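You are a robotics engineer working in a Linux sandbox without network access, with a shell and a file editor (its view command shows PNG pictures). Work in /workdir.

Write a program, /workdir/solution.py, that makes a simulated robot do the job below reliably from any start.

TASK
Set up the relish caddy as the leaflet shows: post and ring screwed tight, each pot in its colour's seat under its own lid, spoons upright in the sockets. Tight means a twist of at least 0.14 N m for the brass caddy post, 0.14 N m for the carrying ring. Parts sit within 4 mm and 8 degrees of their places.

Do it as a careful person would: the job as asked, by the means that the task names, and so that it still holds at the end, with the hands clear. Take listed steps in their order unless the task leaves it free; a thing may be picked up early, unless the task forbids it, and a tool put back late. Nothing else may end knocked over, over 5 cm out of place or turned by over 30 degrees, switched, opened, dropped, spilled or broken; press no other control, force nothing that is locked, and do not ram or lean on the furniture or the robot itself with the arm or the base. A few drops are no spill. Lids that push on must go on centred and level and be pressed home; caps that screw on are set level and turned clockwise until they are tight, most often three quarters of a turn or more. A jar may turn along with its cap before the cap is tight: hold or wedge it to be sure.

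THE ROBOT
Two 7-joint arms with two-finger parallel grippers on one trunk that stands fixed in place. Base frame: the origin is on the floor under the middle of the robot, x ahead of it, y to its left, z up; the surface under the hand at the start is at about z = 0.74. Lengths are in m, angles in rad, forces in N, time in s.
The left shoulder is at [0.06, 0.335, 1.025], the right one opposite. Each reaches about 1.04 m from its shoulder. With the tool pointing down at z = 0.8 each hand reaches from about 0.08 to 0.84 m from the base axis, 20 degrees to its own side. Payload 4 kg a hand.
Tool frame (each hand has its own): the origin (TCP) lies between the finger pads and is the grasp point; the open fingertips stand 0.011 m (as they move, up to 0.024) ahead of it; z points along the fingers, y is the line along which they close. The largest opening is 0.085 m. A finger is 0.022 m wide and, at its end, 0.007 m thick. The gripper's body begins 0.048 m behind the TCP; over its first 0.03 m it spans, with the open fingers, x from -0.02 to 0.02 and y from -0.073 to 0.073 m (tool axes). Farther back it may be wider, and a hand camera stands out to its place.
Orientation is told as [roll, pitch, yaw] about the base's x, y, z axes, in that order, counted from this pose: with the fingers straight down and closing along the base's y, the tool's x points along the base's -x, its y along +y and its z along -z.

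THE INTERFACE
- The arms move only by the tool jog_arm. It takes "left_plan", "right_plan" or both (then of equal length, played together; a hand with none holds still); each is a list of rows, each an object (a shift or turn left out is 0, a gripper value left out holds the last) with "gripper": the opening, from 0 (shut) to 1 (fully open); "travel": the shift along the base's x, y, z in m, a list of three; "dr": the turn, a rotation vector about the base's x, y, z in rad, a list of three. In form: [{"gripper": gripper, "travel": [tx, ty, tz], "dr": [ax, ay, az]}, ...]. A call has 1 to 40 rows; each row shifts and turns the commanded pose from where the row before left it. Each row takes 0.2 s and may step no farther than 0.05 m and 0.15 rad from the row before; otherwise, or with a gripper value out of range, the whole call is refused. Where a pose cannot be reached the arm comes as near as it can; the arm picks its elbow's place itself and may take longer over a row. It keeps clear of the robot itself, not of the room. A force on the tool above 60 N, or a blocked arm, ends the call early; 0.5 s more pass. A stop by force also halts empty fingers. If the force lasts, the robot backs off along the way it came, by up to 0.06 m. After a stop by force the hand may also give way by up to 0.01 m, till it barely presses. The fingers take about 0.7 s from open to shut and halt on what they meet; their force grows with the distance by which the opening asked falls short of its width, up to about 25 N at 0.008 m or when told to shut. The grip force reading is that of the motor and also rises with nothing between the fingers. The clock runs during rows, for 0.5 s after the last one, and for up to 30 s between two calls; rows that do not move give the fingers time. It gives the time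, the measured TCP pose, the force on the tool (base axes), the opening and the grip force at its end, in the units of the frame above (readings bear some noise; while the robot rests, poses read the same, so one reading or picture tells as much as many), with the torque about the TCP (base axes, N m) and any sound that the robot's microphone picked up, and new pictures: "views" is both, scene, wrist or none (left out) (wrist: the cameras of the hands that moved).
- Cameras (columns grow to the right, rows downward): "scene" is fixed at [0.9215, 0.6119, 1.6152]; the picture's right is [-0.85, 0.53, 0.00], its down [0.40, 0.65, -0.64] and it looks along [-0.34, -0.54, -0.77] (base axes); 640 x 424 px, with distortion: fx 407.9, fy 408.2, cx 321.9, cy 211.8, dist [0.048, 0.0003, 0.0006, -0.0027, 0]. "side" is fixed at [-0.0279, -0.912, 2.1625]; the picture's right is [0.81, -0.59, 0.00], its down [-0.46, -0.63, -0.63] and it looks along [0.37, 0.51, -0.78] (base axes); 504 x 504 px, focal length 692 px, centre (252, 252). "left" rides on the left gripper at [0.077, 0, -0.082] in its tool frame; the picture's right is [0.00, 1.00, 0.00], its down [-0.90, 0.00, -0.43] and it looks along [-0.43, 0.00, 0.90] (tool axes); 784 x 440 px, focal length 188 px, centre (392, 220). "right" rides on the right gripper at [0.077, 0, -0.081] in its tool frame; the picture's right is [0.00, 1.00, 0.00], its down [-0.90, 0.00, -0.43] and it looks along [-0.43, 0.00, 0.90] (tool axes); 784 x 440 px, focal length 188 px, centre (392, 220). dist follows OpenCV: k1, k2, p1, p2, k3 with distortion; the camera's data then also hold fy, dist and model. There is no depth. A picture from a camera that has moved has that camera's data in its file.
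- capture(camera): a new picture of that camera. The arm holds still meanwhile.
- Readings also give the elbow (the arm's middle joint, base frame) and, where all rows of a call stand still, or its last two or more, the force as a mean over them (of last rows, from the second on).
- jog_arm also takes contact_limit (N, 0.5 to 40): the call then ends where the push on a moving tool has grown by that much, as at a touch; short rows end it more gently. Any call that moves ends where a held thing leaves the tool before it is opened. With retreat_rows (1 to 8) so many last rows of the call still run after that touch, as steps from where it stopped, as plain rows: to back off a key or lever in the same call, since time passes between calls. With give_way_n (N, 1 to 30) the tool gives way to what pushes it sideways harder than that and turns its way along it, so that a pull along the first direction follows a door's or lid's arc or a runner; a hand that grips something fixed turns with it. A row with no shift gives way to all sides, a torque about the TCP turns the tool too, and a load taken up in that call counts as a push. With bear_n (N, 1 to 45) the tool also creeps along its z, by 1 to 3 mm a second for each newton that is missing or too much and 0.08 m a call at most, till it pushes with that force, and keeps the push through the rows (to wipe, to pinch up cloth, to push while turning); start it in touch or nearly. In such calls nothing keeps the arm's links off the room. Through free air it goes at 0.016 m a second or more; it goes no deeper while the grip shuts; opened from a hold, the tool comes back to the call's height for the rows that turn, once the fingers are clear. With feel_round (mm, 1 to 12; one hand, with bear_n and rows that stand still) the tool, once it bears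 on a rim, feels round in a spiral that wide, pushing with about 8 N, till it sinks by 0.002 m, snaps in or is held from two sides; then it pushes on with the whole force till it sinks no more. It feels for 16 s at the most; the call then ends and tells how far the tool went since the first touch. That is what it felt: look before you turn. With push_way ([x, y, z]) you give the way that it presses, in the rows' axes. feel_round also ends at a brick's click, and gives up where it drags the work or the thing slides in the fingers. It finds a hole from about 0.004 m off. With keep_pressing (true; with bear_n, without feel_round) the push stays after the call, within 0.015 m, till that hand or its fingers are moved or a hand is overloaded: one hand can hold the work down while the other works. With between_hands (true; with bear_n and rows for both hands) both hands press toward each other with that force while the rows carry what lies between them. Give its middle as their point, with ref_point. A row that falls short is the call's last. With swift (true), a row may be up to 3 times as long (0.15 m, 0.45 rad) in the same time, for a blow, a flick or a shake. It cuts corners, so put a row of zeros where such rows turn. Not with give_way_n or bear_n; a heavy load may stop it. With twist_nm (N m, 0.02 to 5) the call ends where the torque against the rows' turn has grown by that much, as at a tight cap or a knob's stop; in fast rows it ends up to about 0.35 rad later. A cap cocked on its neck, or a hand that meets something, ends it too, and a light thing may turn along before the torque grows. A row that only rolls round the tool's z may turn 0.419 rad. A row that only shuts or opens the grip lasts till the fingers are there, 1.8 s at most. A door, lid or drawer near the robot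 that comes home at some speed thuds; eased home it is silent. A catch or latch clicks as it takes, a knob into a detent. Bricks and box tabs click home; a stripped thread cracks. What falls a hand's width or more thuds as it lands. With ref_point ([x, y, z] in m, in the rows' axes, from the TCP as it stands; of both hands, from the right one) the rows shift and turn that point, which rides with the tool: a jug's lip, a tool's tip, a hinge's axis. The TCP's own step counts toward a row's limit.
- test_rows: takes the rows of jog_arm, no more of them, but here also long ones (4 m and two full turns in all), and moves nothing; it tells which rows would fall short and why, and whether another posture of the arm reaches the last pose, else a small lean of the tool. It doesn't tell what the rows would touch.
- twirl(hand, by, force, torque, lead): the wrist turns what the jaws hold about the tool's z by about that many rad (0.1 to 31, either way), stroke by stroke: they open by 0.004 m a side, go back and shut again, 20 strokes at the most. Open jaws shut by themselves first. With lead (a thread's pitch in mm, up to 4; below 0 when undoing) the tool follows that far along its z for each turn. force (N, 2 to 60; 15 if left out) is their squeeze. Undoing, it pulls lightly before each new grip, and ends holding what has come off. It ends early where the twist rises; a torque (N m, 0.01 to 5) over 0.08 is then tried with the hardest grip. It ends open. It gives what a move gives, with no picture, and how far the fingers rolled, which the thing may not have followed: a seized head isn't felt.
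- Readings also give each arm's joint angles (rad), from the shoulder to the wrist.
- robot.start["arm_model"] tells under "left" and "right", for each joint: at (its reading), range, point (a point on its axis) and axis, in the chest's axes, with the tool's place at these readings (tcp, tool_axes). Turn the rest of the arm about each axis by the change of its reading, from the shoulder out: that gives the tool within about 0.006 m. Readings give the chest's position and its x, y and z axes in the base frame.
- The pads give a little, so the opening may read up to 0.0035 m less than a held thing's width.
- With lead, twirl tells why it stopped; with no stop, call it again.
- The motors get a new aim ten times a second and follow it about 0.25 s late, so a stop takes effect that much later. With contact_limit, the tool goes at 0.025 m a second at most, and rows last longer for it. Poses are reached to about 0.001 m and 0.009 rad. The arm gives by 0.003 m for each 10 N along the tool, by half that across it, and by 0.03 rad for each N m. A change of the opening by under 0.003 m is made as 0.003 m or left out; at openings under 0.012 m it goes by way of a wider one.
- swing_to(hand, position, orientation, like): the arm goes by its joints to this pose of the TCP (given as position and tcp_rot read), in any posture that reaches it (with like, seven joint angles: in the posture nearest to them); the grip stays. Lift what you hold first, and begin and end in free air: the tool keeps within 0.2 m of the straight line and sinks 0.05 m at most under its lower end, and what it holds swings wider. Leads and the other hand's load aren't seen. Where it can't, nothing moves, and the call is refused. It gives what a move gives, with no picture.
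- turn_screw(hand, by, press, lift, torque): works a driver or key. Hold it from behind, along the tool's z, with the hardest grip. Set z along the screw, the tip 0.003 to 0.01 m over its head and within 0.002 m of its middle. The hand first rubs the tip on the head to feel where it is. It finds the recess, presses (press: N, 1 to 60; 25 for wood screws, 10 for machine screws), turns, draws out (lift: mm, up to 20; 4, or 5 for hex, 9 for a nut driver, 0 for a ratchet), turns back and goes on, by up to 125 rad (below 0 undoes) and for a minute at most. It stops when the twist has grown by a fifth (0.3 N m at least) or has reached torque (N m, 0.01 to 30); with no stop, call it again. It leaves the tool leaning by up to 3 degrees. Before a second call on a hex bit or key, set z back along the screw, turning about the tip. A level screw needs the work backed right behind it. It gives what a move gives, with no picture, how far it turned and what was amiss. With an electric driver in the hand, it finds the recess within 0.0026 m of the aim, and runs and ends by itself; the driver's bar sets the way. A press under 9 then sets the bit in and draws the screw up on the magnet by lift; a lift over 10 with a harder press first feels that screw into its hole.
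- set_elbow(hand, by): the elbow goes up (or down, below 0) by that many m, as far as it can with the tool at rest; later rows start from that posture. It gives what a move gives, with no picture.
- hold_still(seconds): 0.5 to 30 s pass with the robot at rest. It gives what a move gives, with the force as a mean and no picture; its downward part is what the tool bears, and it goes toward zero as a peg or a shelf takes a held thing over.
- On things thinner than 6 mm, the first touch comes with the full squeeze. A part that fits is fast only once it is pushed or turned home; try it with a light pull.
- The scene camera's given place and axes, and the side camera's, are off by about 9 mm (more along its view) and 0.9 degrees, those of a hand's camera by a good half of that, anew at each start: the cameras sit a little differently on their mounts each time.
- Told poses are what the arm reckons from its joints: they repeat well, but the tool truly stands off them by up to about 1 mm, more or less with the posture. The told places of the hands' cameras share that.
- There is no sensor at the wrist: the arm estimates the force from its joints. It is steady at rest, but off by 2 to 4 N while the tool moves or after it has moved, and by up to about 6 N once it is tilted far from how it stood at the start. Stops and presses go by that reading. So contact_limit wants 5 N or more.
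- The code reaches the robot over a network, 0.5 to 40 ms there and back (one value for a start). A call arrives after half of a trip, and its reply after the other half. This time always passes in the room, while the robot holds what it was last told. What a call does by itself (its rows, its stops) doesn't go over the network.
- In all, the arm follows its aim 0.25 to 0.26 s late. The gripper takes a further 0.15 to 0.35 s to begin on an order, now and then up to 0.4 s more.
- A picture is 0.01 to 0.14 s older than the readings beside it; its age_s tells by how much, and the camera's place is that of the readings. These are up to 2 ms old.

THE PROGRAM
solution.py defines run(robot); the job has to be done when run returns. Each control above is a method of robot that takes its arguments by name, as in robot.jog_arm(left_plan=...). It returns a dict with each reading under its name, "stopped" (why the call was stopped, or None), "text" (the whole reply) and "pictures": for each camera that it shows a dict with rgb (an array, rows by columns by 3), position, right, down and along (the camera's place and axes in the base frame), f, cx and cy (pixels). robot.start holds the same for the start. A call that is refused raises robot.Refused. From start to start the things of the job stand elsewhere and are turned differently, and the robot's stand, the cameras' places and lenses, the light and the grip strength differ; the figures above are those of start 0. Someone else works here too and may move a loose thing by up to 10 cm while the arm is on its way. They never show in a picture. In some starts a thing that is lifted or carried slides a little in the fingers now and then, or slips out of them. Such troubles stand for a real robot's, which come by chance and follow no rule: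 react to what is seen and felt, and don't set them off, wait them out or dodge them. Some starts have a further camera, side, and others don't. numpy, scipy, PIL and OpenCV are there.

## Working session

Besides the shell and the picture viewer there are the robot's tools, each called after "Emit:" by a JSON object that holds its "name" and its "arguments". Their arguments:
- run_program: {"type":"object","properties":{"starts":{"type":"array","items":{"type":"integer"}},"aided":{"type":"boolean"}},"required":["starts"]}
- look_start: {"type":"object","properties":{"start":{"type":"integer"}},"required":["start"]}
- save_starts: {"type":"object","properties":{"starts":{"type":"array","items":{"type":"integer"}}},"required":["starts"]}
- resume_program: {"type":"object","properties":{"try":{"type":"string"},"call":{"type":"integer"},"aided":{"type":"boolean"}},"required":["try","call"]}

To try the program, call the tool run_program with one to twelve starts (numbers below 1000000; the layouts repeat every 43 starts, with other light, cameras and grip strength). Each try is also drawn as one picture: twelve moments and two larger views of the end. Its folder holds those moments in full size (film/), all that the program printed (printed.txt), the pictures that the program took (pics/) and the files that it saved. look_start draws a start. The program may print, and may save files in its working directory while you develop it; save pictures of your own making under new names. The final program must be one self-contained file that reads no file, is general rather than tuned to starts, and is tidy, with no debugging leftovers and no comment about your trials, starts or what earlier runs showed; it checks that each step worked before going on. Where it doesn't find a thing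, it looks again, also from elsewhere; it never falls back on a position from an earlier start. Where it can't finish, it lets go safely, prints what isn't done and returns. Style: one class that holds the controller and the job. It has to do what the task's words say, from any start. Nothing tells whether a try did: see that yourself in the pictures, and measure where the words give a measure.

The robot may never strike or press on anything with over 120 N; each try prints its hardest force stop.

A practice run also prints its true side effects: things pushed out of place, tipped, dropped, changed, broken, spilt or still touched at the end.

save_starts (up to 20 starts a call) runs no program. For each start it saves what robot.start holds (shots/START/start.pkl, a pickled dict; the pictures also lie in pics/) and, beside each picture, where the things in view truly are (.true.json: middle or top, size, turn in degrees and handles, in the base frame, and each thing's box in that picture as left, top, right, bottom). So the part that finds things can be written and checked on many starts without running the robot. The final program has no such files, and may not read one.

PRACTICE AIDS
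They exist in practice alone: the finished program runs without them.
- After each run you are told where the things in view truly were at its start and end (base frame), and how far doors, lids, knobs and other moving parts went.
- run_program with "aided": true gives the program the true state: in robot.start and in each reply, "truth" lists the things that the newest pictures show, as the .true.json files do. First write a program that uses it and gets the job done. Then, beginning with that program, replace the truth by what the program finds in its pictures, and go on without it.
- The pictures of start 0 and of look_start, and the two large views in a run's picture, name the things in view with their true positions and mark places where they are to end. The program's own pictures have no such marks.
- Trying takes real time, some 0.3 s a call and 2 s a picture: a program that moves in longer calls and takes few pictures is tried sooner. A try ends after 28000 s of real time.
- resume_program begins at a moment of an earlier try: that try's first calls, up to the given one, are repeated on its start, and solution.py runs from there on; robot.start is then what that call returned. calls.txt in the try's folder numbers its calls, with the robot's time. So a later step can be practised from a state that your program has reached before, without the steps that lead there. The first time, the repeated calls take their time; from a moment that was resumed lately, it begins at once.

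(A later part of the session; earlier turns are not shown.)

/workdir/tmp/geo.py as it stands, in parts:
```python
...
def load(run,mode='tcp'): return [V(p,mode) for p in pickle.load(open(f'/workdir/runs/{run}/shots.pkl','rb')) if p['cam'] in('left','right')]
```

Emit:
{"name": "run_program", "arguments": {"starts": [103,118,49,58,138,175], "aided": true}}

```text
start 103: the program ran to its end; ended at 65 s after 48 calls; force stops 0; side effects: none; picture: runs/012_start103/film.png
truly, at the start (base frame, m): caddy foot middle [0.723, 0.068, 0.773], turned -21.0 degrees; caddy turntable middle [0.632, 0.419, 0.761], turned -42.0 degrees; red relish pot middle [0.68, -0.257, 0.771], turned -88.0 degrees; red pot lid middle [0.587, -0.185, 0.759], turned -88.0 degrees; green relish pot middle [0.674, -0.106, 0.771], turned -88.0 degrees; green pot lid middle [0.593, -0.337, 0.759], turned -88.0 degrees; yellow relish pot middle [0.683, -0.333, 0.771], turned -88.0 degrees; yellow pot lid middle [0.584, -0.109, 0.759], turned -88.0 degrees; blue relish pot middle [0.677, -0.182, 0.771], turned -88.0 degrees; blue pot lid middle [0.59, -0.261, 0.759], turned -88.0 degrees; relish spoon middle [0.757, -0.126, 0.793], turned -88.0 degrees; relish spoon middle [0.759, -0.186, 0.793], turned -88.0 degrees; relish spoon middle [0.762, -0.246, 0.793], turned -88.0 degrees; relish spoon middle [0.764, -0.306, 0.793], turned -88.0 degrees; brass caddy post middle [0.738, 0.289, 0.791], turned -77.0 degrees; carrying ring middle [0.592, 0.256, 0.771], turned -77.0 degrees
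truly, at the end (base frame, m): caddy foot middle [0.723, 0.068, 0.773], turned -21.0 degrees; caddy turntable middle [0.632, 0.419, 0.761], turned -42.0 degrees; red relish pot middle [0.68, -0.258, 0.771], turned -88.0 degrees; red pot lid middle [0.587, -0.185, 0.759], turned -88.0 degrees; green relish pot middle [0.674, -0.106, 0.771], turned -88.0 degrees; green pot lid middle [0.593, -0.337, 0.759], turned -88.0 degrees; yellow relish pot middle [0.683, -0.333, 0.771], turned -88.0 degrees; yellow pot lid middle [0.584, -0.109, 0.759], turned -88.0 degrees; blue relish pot middle [0.704, -0.196, 0.771], turned -91.0 degrees; blue pot lid middle [0.59, -0.261, 0.759], turned -88.0 degrees; relish spoon middle [0.757, -0.126, 0.793], turned -88.0 degrees; relish spoon middle [0.759, -0.186, 0.793], turned -88.0 degrees; relish spoon middle [0.762, -0.246, 0.793], turned -88.0 degrees; relish spoon middle [0.764, -0.306, 0.793], turned -88.0 degrees; brass caddy post middle [0.738, 0.289, 0.791], turned -77.0 degrees; carrying ring middle [0.592, 0.256, 0.771], turned -77.0 degrees
survey [-0.017, 0.848, -0.501, 0.922, 0.367, 1.449, 2.417]
survey [-0.435, 0.869, -0.506, 0.878, 0.379, 1.47, 2.847]
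cal [-0.265, 0.88, -0.49, 1.096, 0.398, 1.253, 2.601]
cal [-0.035, 0.784, 0.236, 1.243, -0.182, 1.138, -0.072]
cal [-0.227, 0.784, -0.141, 1.236, 0.113, 1.129, 1.299]
cal [-0.398, 0.836, -0.492, 1.223, 0.387, 1.173, 2.52]
post [-0.058, 1.105, -0.447, 0.627, 0.4, 1.464, 2.417]
ring [0.005, 0.745, -0.229, 1.445, 0.187, 0.972, 1.288]
foot [0.346, 1.292, -0.396, 0.169, 0.379, 1.696, 2.208]
q right [-0.908, 0.559, -1.548, 1.518, 0.559, 1.602, 2.525]
survey [-0.41, 0.995, -1.14, 0.976, 0.869, 1.588, 2.527]
survey [0.056, 1.03, -1.089, 0.826, 0.869, 1.634, 2.372]
cal [-0.086, 1.107, -1.096, 0.951, 0.923, 1.499, 2.414]
cal [-0.052, 0.836, -0.496, 1.189, 0.384, 1.21, -0.44]
cal [-0.188, 0.93, -0.845, 1.18, 0.668, 1.304, 0.962]
cal [-0.272, 1.051, -1.147, 1.18, 0.923, 1.429, 2.396]
MOVED blue relish pot [0.677, -0.182, 0.771] [0.704, -0.196, 0.771] 56.6
pot [-0.017, 0.948, -0.845, 1.588, 1.452, 0.841, 1.656]
lid [-0.6, 0.702, -0.846, 2.066, 1.632, 0.487, 1.686]
spoon [-0.429, 0.85, -0.827, 1.616, 1.515, 0.553, 1.916]
spoon [-0.042, 0.899, -0.806, 1.491, 1.525, 0.778, 1.695]

start 118: the program ran to its end; ended at 57 s after 48 calls; force stops 0; side effects: none; picture: runs/012_start118/film.png
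truly, at the start (base frame, m): caddy foot middle [0.649, 0.237, 0.773], turned 145.0 degrees; caddy turntable middle [0.606, 0.578, 0.761], turned -52.0 degrees; red relish pot middle [0.629, -0.094, 0.771], turned -90.0 degrees; red pot lid middle [0.539, -0.017, 0.759], turned -90.0 degrees; green relish pot middle [0.629, 0.058, 0.771], turned -90.0 degrees; green pot lid middle [0.539, -0.169, 0.759], turned -90.0 degrees; yellow relish pot middle [0.629, -0.17, 0.771], turned -90.0 degrees; yellow pot lid middle [0.539, 0.059, 0.759], turned -90.0 degrees; blue relish pot middle [0.629, -0.018, 0.771], turned -90.0 degrees; blue pot lid middle [0.539, -0.093, 0.759], turned -90.0 degrees; relish spoon middle [0.712, 0.034, 0.793], turned -90.0 degrees; relish spoon middle [0.711, -0.026, 0.793], turned -90.0 degrees; relish spoon middle [0.711, -0.086, 0.793], turned -90.0 degrees; relish spoon middle [0.711, -0.146, 0.793], turned -90.0 degrees; brass caddy post middle [0.689, 0.432, 0.791], turned -87.0 degrees; carrying ring middle [0.54, 0.424, 0.771], turned -87.0 degrees
truly, at the end (base frame, m): caddy foot middle [0.649, 0.237, 0.773], turned 145.0 degrees; caddy turntable middle [0.606, 0.578, 0.761], turned -52.0 degrees; red relish pot middle [0.629, -0.094, 0.771], turned -90.0 degrees; red pot lid middle [0.539, -0.017, 0.759], turned -90.0 degrees; green relish pot middle [0.629, 0.058, 0.771], turned -90.0 degrees; green pot lid middle [0.539, -0.169, 0.759], turned -90.0 degrees; yellow relish pot middle [0.629, -0.17, 0.771], turned -90.0 degrees; yellow pot lid middle [0.539, 0.059, 0.759], turned -90.0 degrees; blue relish pot middle [0.668, -0.017, 0.771], turned -89.0 degrees; blue pot lid middle [0.539, -0.093, 0.759], turned -90.0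 degrees; relish spoon middle [0.712, 0.034, 0.793], turned -90.0 degrees; relish spoon middle [0.711, -0.026, 0.793], turned -90.0 degrees; relish spoon middle [0.711, -0.086, 0.793], turned -90.0 degrees; relish spoon middle [0.711, -0.146, 0.793], turned -90.0 degrees; brass caddy post middle [0.689, 0.432, 0.791], turned -87.0 degrees; carrying ring middle [0.54, 0.424, 0.771], turned -87.0 degrees
survey [-0.087, 0.895, -0.721, 0.913, 0.541, 1.496, 2.332]
survey [-0.501, 0.915, -0.717, 0.867, 0.545, 1.513, 2.773]
cal [-0.621, 0.946, -0.731, 1.072, 0.592, 1.319, 2.768]
   | left hand out of reach, approached as far as the arm can: row 6 (row 6: joint 7 at its end (1 is at the shoulder); short by 0.002 m and 0.122 rad) | left joints allow a turn about the tool's z of: [0.0, -6.109]
cal [-0.766, 1.428, -1.862, 1.084, 1.581, 1.894, 3.054]
cal [-0.892, 1.281, -1.541, 1.112, 1.297, 1.674, 0.991]
cal [-0.894, 1.333, -1.646, 1.112, 1.384, 1.737, 2.375]
post [-0.539, 1.34, -1.595, 0.909, 1.401, 1.735, 2.236]
ring [-0.859, 1.265, -1.569, 1.614, 1.264, 1.559, 0.822]
foot [-0.314, 1.319, -1.599, 1.131, 1.349, 1.705, 1.791]
q right [-0.161, 0.304, -0.794, 1.442, 0.215, 1.487, 2.513]
survey [-0.26, 0.836, -0.59, 0.977, 0.428, 1.435, 2.742]
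survey [0.169, 0.902, -0.595, 0.84, 0.461, 1.504, 2.536]
cal [0.353, 1.009, -0.564, 0.838, 0.482, 1.398, 2.368]
cal [0.541, 0.796, 0.12, 1.166, -0.093, 1.185, -0.422]
cal [0.353, 0.815, -0.267, 1.161, 0.211, 1.192, 0.953]
cal [0.192, 0.883, -0.635, 1.152, 0.504, 1.251, 2.344]
MOVED blue relish pot [0.629, -0.018, 0.771] [0.668, -0.017, 0.771] 49.5
pot [0.595, 0.885, -0.293, 1.365, 0.944, 0.726, 1.73]
lid [0.515, 0.497, 0.059, 2.138, 1.403, 0.201, 1.323]
spoon [0.278, 0.661, -0.178, 1.686, 1.223, 0.372, 1.679]
spoon [0.545, 0.846, -0.271, 1.309, 1.077, 0.703, 1.714]

start 49: the program ran to its end; ended at 64 s after 48 calls; force stops 0; side effects: none; picture: runs/012_start49/film.png
truly, at the start (base frame, m): caddy foot middle [0.641, 0.051, 0.773], turned 24.0 degrees; caddy turntable middle [0.638, 0.374, 0.761], turned -47.0 degrees; red relish pot middle [0.682, -0.311, 0.771], turned -87.0 degrees; red pot lid middle [0.588, -0.24, 0.759], turned -87.0 degrees; green relish pot middle [0.674, -0.159, 0.771], turned -87.0 degrees; green pot lid middle [0.596, -0.392, 0.759], turned -87.0 degrees; yellow relish pot middle [0.686, -0.387, 0.771], turned -87.0 degrees; yellow pot lid middle [0.584, -0.164, 0.759], turned -87.0 degrees; blue relish pot middle [0.678, -0.235, 0.771], turned -87.0 degrees; blue pot lid middle [0.592, -0.316, 0.759], turned -87.0 degrees; relish spoon middle [0.757, -0.179, 0.793], turned -87.0 degrees; relish spoon middle [0.76, -0.239, 0.793], turned -87.0 degrees; relish spoon middle [0.764, -0.299, 0.793], turned -87.0 degrees; relish spoon middle [0.767, -0.358, 0.793], turned -87.0 degrees; brass caddy post middle [0.734, 0.236, 0.791], turned -82.0 degrees; carrying ring middle [0.585, 0.215, 0.771], turned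 -82.0 degrees
truly, at the end (base frame, m): caddy foot middle [0.641, 0.051, 0.773], turned 24.0 degrees; caddy turntable middle [0.638, 0.374, 0.761], turned -47.0 degrees; red relish pot middle [0.682, -0.311, 0.771], turned -87.0 degrees; red pot lid middle [0.588, -0.24, 0.759], turned -87.0 degrees; green relish pot middle [0.674, -0.159, 0.771], turned -87.0 degrees; green pot lid middle [0.596, -0.392, 0.759], turned -87.0 degrees; yellow relish pot middle [0.686, -0.387, 0.771], turned -87.0 degrees; yellow pot lid middle [0.584, -0.164, 0.759], turned -87.0 degrees; blue relish pot middle [0.678, -0.235, 0.771], turned -87.0 degrees; blue pot lid middle [0.592, -0.316, 0.759], turned -87.0 degrees; relish spoon middle [0.757, -0.179, 0.793], turned -87.0 degrees; relish spoon middle [0.76, -0.239, 0.793], turned -87.0 degrees; relish spoon middle [0.764, -0.299, 0.793], turned -87.0 degrees; relish spoon middle [0.767, -0.358, 0.793], turned -87.0 degrees; brass caddy post middle [0.734, 0.236, 0.791], turned -82.0 degrees; carrying ring middle [0.585, 0.215, 0.771], turned -82.0 degrees
survey [0.091, 0.806, -0.218, 0.932, 0.161, 1.417, 2.524]
survey [-0.326, 0.829, -0.213, 0.885, 0.161, 1.44, 2.953]
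cal [-0.065, 0.85, -0.197, 1.075, 0.159, 1.23, 2.672]
cal [0.19, 0.817, 0.538, 1.251, -0.421, 1.183, 0.016]
cal [0.002, 0.778, 0.154, 1.241, -0.117, 1.129, 1.377]
cal [-0.176, 0.789, -0.192, 1.232, 0.152, 1.131, 2.59]
post [0.096, 1.077, -0.154, 0.635, 0.14, 1.436, 2.426]
ring [0.248, 0.724, 0.063, 1.457, -0.052, 0.962, 1.401]
foot [0.374, 0.962, -0.195, 0.888, 0.168, 1.307, 2.089]
q right [-0.785, 0.679, -1.522, 1.62, 0.679, 1.503, 2.365]
survey [-0.417, 1.018, -1.194, 0.969, 0.913, 1.613, 2.51]
survey [0.044, 1.052, -1.164, 0.824, 0.932, 1.66, 2.354]
cal [-0.211, 1.114, -1.164, 1.016, 0.969, 1.503, 2.457]
cal [-0.187, 0.843, -0.581, 1.213, 0.454, 1.215, -0.393]
cal [-0.311, 0.946, -0.911, 1.204, 0.723, 1.316, 1.016]
cal [-0.391, 1.066, -1.201, 1.211, 0.965, 1.44, 2.452]
pot [-0.159, 0.942, -0.904, 1.667, 1.513, 0.82, 1.672]
lid [-0.791, 0.759, -0.932, 2.042, 1.606, 0.49, 1.868]
spoon [-0.571, 0.895, -0.915, 1.6, 1.511, 0.562, 2.04]
spoon [-0.176, 0.89, -0.859, 1.559, 1.571, 0.752, 1.716]

start 58: the program ran to its end; ended at 64 s after 48 calls; force stops 0; side effects: none; picture: runs/012_start58/film.png
truly, at the start (base frame, m): caddy foot middle [0.657, 0.038, 0.773], turned -158.0 degrees; caddy turntable middle [0.584, 0.383, 0.761], turned -44.0 degrees; red relish pot middle [0.63, -0.298, 0.771], turned -90.0 degrees; red pot lid middle [0.54, -0.222, 0.759], turned -90.0 degrees; green relish pot middle [0.63, -0.146, 0.771], turned -90.0 degrees; green pot lid middle [0.54, -0.374, 0.759], turned -90.0 degrees; yellow relish pot middle [0.63, -0.374, 0.771], turned -90.0 degrees; yellow pot lid middle [0.54, -0.146, 0.759], turned -90.0 degrees; blue relish pot middle [0.63, -0.222, 0.771], turned -90.0 degrees; blue pot lid middle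 [0.54, -0.298, 0.759], turned -90.0 degrees; relish spoon middle [0.712, -0.17, 0.793], turned -90.0 degrees; relish spoon middle [0.712, -0.23, 0.793], turned -90.0 degrees; relish spoon middle [0.712, -0.29, 0.793], turned -90.0 degrees; relish spoon middle [0.712, -0.35, 0.793], turned -90.0 degrees; brass caddy post middle [0.685, 0.25, 0.791], turned -79.0 degrees; carrying ring middle [0.538, 0.222, 0.771], turned -79.0 degrees
truly, at the end (base frame, m): caddy foot middle [0.657, 0.038, 0.773], turned -158.0 degrees; caddy turntable middle [0.584, 0.383, 0.761], turned -44.0 degrees; red relish pot middle [0.63, -0.298, 0.771], turned -90.0 degrees; red pot lid middle [0.54, -0.222, 0.759], turned -90.0 degrees; green relish pot middle [0.63, -0.146, 0.771], turned -90.0 degrees; green pot lid middle [0.54, -0.374, 0.759], turned -90.0 degrees; yellow relish pot middle [0.63, -0.374, 0.771], turned -90.0 degrees; yellow pot lid middle [0.54, -0.146, 0.759], turned -90.0 degrees; blue relish pot middle [0.63, -0.222, 0.771], turned -90.0 degrees; blue pot lid middle [0.54, -0.298, 0.759], turned -90.0 degrees; relish spoon middle [0.712, -0.17, 0.793], turned -90.0 degrees; relish spoon middle [0.712, -0.23, 0.793], turned -90.0 degrees; relish spoon middle [0.712, -0.29, 0.793], turned -90.0 degrees; relish spoon middle [0.712, -0.35, 0.793], turned -90.0 degrees; brass caddy post middle [0.685, 0.25, 0.791], turned -79.0 degrees; carrying ring middle [0.538, 0.222, 0.771], turned -79.0 degrees
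survey [0.084, 0.808, -0.225, 0.93, 0.159, 1.415, 2.529]
survey [-0.333, 0.827, -0.216, 0.89, 0.157, 1.435, 2.958]
cal [-0.105, 0.723, -0.213, 1.335, 0.164, 1.096, 2.662]
cal [0.232, 0.71, 0.578, 1.48, -0.419, 1.075, 0.084]
cal [0.012, 0.665, 0.194, 1.47, -0.136, 1.018, 1.433]
cal [-0.202, 0.675, -0.171, 1.459, 0.127, 1.016, 2.62]
post [0.058, 0.92, -0.168, 0.976, 0.143, 1.258, 2.409]
ring [0.269, 0.635, 0.075, 1.642, -0.056, 0.864, 1.403]
foot [0.403, 1.026, -0.159, 0.747, 0.141, 1.381, 2.101]
q right [-0.747, 0.541, -1.412, 1.47, 0.538, 1.576, 2.51]
survey [-0.393, 0.963, -1.058, 0.974, 0.803, 1.557, 2.559]
survey [0.063, 1.016, -1.051, 0.826, 0.834, 1.625, 2.382]
cal [-0.237, 0.997, -1.08, 1.239, 0.857, 1.374, 2.358]
cal [-0.084, 0.696, -0.37, 1.426, 0.262, 1.07, -0.332]
cal [-0.283, 0.799, -0.775, 1.412, 0.578, 1.168, 1.004]
cal [-0.412, 0.941, -1.114, 1.417, 0.852, 1.3, 2.388]
pot [-0.002, 0.785, -0.656, 1.796, 1.433, 0.637, 1.546]
lid [-0.59, 0.538, -0.597, 2.231, 1.927, 0.236, 1.41]
spoon [-0.37, 0.651, -0.482, 1.812, 1.499, 0.232, 1.817]
spoon [0.01, 0.709, -0.527, 1.712, 1.487, 0.531, 1.569]

start 138: the program ran to its end; ended at 56 s after 48 calls; force stops 0; side effects: none; picture: runs/012_start138/film.png
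truly, at the start (base frame, m): caddy foot middle [0.536, 0.142, 0.773], turned 0.0 degrees; caddy turntable middle [0.613, 0.47, 0.761], turned -56.0 degrees; red relish pot middle [0.627, -0.209, 0.771], turned -89.0 degrees; red pot lid middle [0.536, -0.135, 0.759], turned -89.0 degrees; green relish pot middle [0.624, -0.057, 0.771], turned -89.0 degrees; green pot lid middle [0.539, -0.287, 0.759], turned -89.0 degrees; yellow relish pot middle [0.629, -0.285, 0.771], turned -89.0 degrees; yellow pot lid middle [0.534, -0.059, 0.759], turned -89.0 degrees; blue relish pot middle [0.626, -0.133, 0.771], turned -89.0 degrees; blue pot lid middle [0.537, -0.211, 0.759], turned -89.0 degrees; relish spoon middle [0.707, -0.079, 0.793], turned -89.0 degrees; relish spoon middle [0.708, -0.139, 0.793], turned -89.0 degrees; relish spoon middle [0.709, -0.199, 0.793], turned -89.0 degrees; relish spoon middle [0.71, -0.259, 0.793], turned -89.0 degrees; brass caddy post middle [0.686, 0.319, 0.791], turned -91.0 degrees; carrying ring middle [0.536, 0.321, 0.771], turned -91.0 degrees
truly, at the end (base frame, m): caddy foot middle [0.536, 0.142, 0.773], turned 0.0 degrees; caddy turntable middle [0.613, 0.47, 0.761], turned -56.0 degrees; red relish pot middle [0.627, -0.209, 0.771], turned -89.0 degrees; red pot lid middle [0.536, -0.135, 0.759], turned -89.0 degrees; green relish pot middle [0.624, -0.057, 0.771], turned -89.0 degrees; green pot lid middle [0.539, -0.287, 0.759], turned -89.0 degrees; yellow relish pot middle [0.629, -0.285, 0.771], turned -89.0 degrees; yellow pot lid middle [0.534, -0.059, 0.759], turned -89.0 degrees; blue relish pot middle [0.626, -0.133, 0.771], turned -89.0 degrees; blue pot lid middle [0.537, -0.211, 0.759], turned -89.0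 degrees; relish spoon middle [0.707, -0.079, 0.793], turned -89.0 degrees; relish spoon middle [0.708, -0.139, 0.793], turned -89.0 degrees; relish spoon middle [0.709, -0.199, 0.793], turned -89.0 degrees; relish spoon middle [0.71, -0.259, 0.793], turned -89.0 degrees; brass caddy post middle [0.686, 0.319, 0.791], turned -91.0 degrees; carrying ring middle [0.536, 0.321, 0.771], turned -91.0 degrees
survey [0.051, 0.82, -0.316, 0.923, 0.232, 1.429, 2.489]
survey [-0.375, 0.843, -0.333, 0.881, 0.25, 1.449, 2.913]
cal [-0.283, 0.812, -0.304, 1.175, 0.243, 1.187, 2.773]
   | left hand out of reach, approached as far as the arm can: row 8 (row 8: joint 7 at its end (1 is at the shoulder); short by 0.003 m and 0.122 rad) | left joints allow a turn about the tool's z of: [0.0, -6.109]
cal [-0.63, 1.454, -1.913, 1.19, 1.588, 1.929, 3.063]
cal [-0.775, 1.274, -1.571, 1.251, 1.288, 1.662, 0.724]
cal [-0.768, 1.342, -1.688, 1.244, 1.382, 1.751, 2.107]
post [-0.382, 1.344, -1.62, 0.963, 1.408, 1.747, 2.012]
ring [-0.665, 1.278, -1.6, 1.662, 1.278, 1.571, 0.564]
foot [-0.243, 1.297, -1.656, 1.492, 1.297, 1.679, 1.34]
q right [-0.675, 0.62, -1.407, 1.522, 0.611, 1.517, 2.409]
survey [-0.41, 0.988, -1.122, 0.976, 0.85, 1.58, 2.534]
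survey [0.054, 1.028, -1.082, 0.827, 0.859, 1.63, 2.377]
cal [-0.052, 1.044, -1.089, 1.133, 0.887, 1.422, 2.244]
cal [0.059, 0.737, -0.426, 1.363, 0.318, 1.11, -0.527]
cal [-0.113, 0.833, -0.791, 1.356, 0.602, 1.196, 0.841]
cal [-0.23, 0.977, -1.131, 1.354, 0.876, 1.342, 2.241]
pot [0.108, 0.915, -0.836, 1.658, 1.47, 0.89, 1.478]
lid [-0.469, 0.616, -0.829, 2.236, 1.798, 0.52, 1.325]
spoon [-0.365, 0.773, -0.834, 1.791, 1.651, 0.599, 1.639]
spoon [0.049, 0.873, -0.84, 1.578, 1.571, 0.873, 1.531]

start 175: the program ran to its end; ended at 58 s after 48 calls; force stops 0; side effects: none; picture: runs/012_start175/film.png
truly, at the start (base frame, m): caddy foot middle [0.68, 0.13, 0.773], turned -84.0 degrees; caddy turntable middle [0.615, 0.442, 0.761], turned -55.0 degrees; red relish pot middle [0.628, -0.182, 0.771], turned -89.0 degrees; red pot lid middle [0.537, -0.108, 0.759], turned -89.0 degrees; green relish pot middle [0.626, -0.03, 0.771], turned -89.0 degrees; green pot lid middle [0.54, -0.26, 0.759], turned -89.0 degrees; yellow relish pot middle [0.63, -0.258, 0.771], turned -89.0 degrees; yellow pot lid middle [0.536, -0.032, 0.759], turned -89.0 degrees; blue relish pot middle [0.627, -0.106, 0.771], turned -89.0 degrees; blue pot lid middle [0.539, -0.184, 0.759], turned -89.0 degrees; relish spoon middle [0.709, -0.053, 0.793], turned -89.0 degrees; relish spoon middle [0.71, -0.113, 0.793], turned -89.0 degrees; relish spoon middle [0.711, -0.173, 0.793], turned -89.0 degrees; relish spoon middle [0.712, -0.233, 0.793], turned -89.0 degrees; brass caddy post middle [0.689, 0.292, 0.791], turned -90.0 degrees; carrying ring middle [0.539, 0.292, 0.771], turned -90.0 degrees
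truly, at the end (base frame, m): caddy foot middle [0.68, 0.13, 0.773], turned -84.0 degrees; caddy turntable middle [0.615, 0.442, 0.761], turned -55.0 degrees; red relish pot middle [0.628, -0.182, 0.771], turned -89.0 degrees; red pot lid middle [0.537, -0.108, 0.759], turned -89.0 degrees; green relish pot middle [0.626, -0.03, 0.771], turned -89.0 degrees; green pot lid middle [0.54, -0.26, 0.759], turned -89.0 degrees; yellow relish pot middle [0.63, -0.258, 0.771], turned -89.0 degrees; yellow pot lid middle [0.536, -0.032, 0.759], turned -89.0 degrees; blue relish pot middle [0.627, -0.106, 0.771], turned -89.0 degrees; blue pot lid middle [0.539, -0.184, 0.759], turned -89.0 degrees; relish spoon middle [0.709, -0.053, 0.793], turned -89.0 degrees; relish spoon middle [0.71, -0.113, 0.793], turned -89.0 degrees; relish spoon middle [0.711, -0.173, 0.793], turned -89.0 degrees; relish spoon middle [0.712, -0.233, 0.793], turned -89.0 degrees; brass caddy post middle [0.689, 0.292, 0.791], turned -90.0 degrees; carrying ring middle [0.539, 0.292, 0.771], turned -90.0 degrees
survey [0.005, 0.84, -0.445, 0.918, 0.326, 1.445, 2.44]
survey [-0.419, 0.862, -0.456, 0.876, 0.339, 1.466, 2.866]
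cal [-0.302, 0.836, -0.449, 1.173, 0.356, 1.21, 2.651]
   | left hand out of reach, approached as far as the arm can: row 8 (row 8: joint 7 at its end (1 is at the shoulder); short by 0.001 m and 0.105 rad) | left joints allow a turn about the tool's z of: [0.0, -6.109]
cal [-0.567, 1.499, -1.998, 1.201, 1.66, 1.993, 3.061]
cal [-0.733, 1.241, -1.522, 1.267, 1.241, 1.625, 0.682]
cal [-0.73, 1.318, -1.653, 1.267, 1.349, 1.723, 2.056]
post [-0.335, 1.33, -1.583, 0.946, 1.377, 1.726, 1.99]
ring [-0.602, 1.239, -1.55, 1.648, 1.239, 1.524, 0.539]
foot [-0.028, 1.325, -1.539, 0.815, 1.361, 1.719, 1.824]
q right [-0.7, 0.696, -1.456, 1.618, 0.696, 1.459, 2.328]
survey [-0.415, 1.014, -1.183, 0.969, 0.902, 1.607, 2.512]
survey [0.049, 1.044, -1.129, 0.824, 0.901, 1.649, 2.361]
cal [0.002, 1.082, -1.134, 1.075, 0.935, 1.466, 2.206]
cal [0.073, 0.771, -0.497, 1.325, 0.37, 1.136, -0.606]
cal [-0.082, 0.88, -0.864, 1.312, 0.668, 1.246, 0.761]
cal [-0.18, 1.019, -1.183, 1.312, 0.93, 1.391, 2.182]
pot [0.127, 0.986, -0.93, 1.588, 1.504, 0.998, 1.489]
lid [-0.468, 0.702, -0.979, 2.211, 1.751, 0.686, 1.339]
spoon [-0.346, 0.826, -0.923, 1.759, 1.667, 0.709, 1.63]
spoon [0.075, 0.93, -0.911, 1.515, 1.593, 0.962, 1.545]
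```

```bash
cd /workdir; python3 -c "
import pickle,cv2,numpy as np
S=pickle.load(open('runs/012_start103/shots.pkl','rb'))
t=[]
for i in [0,1,3,6,7,8,9,10,14,15,16,18]:
    im=S[i]['rgb'][0:400,100:684].copy(); cv2.putText(im,f'{i} '+S[i]['tag'],(3,12),0,0.45,(255,255,0)); t.append(im)
cv2.imwrite('tmp/a.png',np.vstack([np.hstack(t[i:i+3]) for i in range(0,len(t),3)])[...,::-1])
"; tail -15 runs/012_start103/calls.txt | cut -c1-200
```

```text
34 49.8 s capture
35 51.8 s jog_arm
36 53.7 s jog_arm
37 54.4 s jog_arm
38 54.4 s capture
39 55.1 s jog_arm
40 56.6 s jog_arm
41 56.6 s capture
42 59.3 s jog_arm
43 59.3 s capture
44 61.0 s jog_arm
45 63.2 s jog_arm
46 63.2 s capture
47 65.5 s jog_arm
48 65.5 s capture
```

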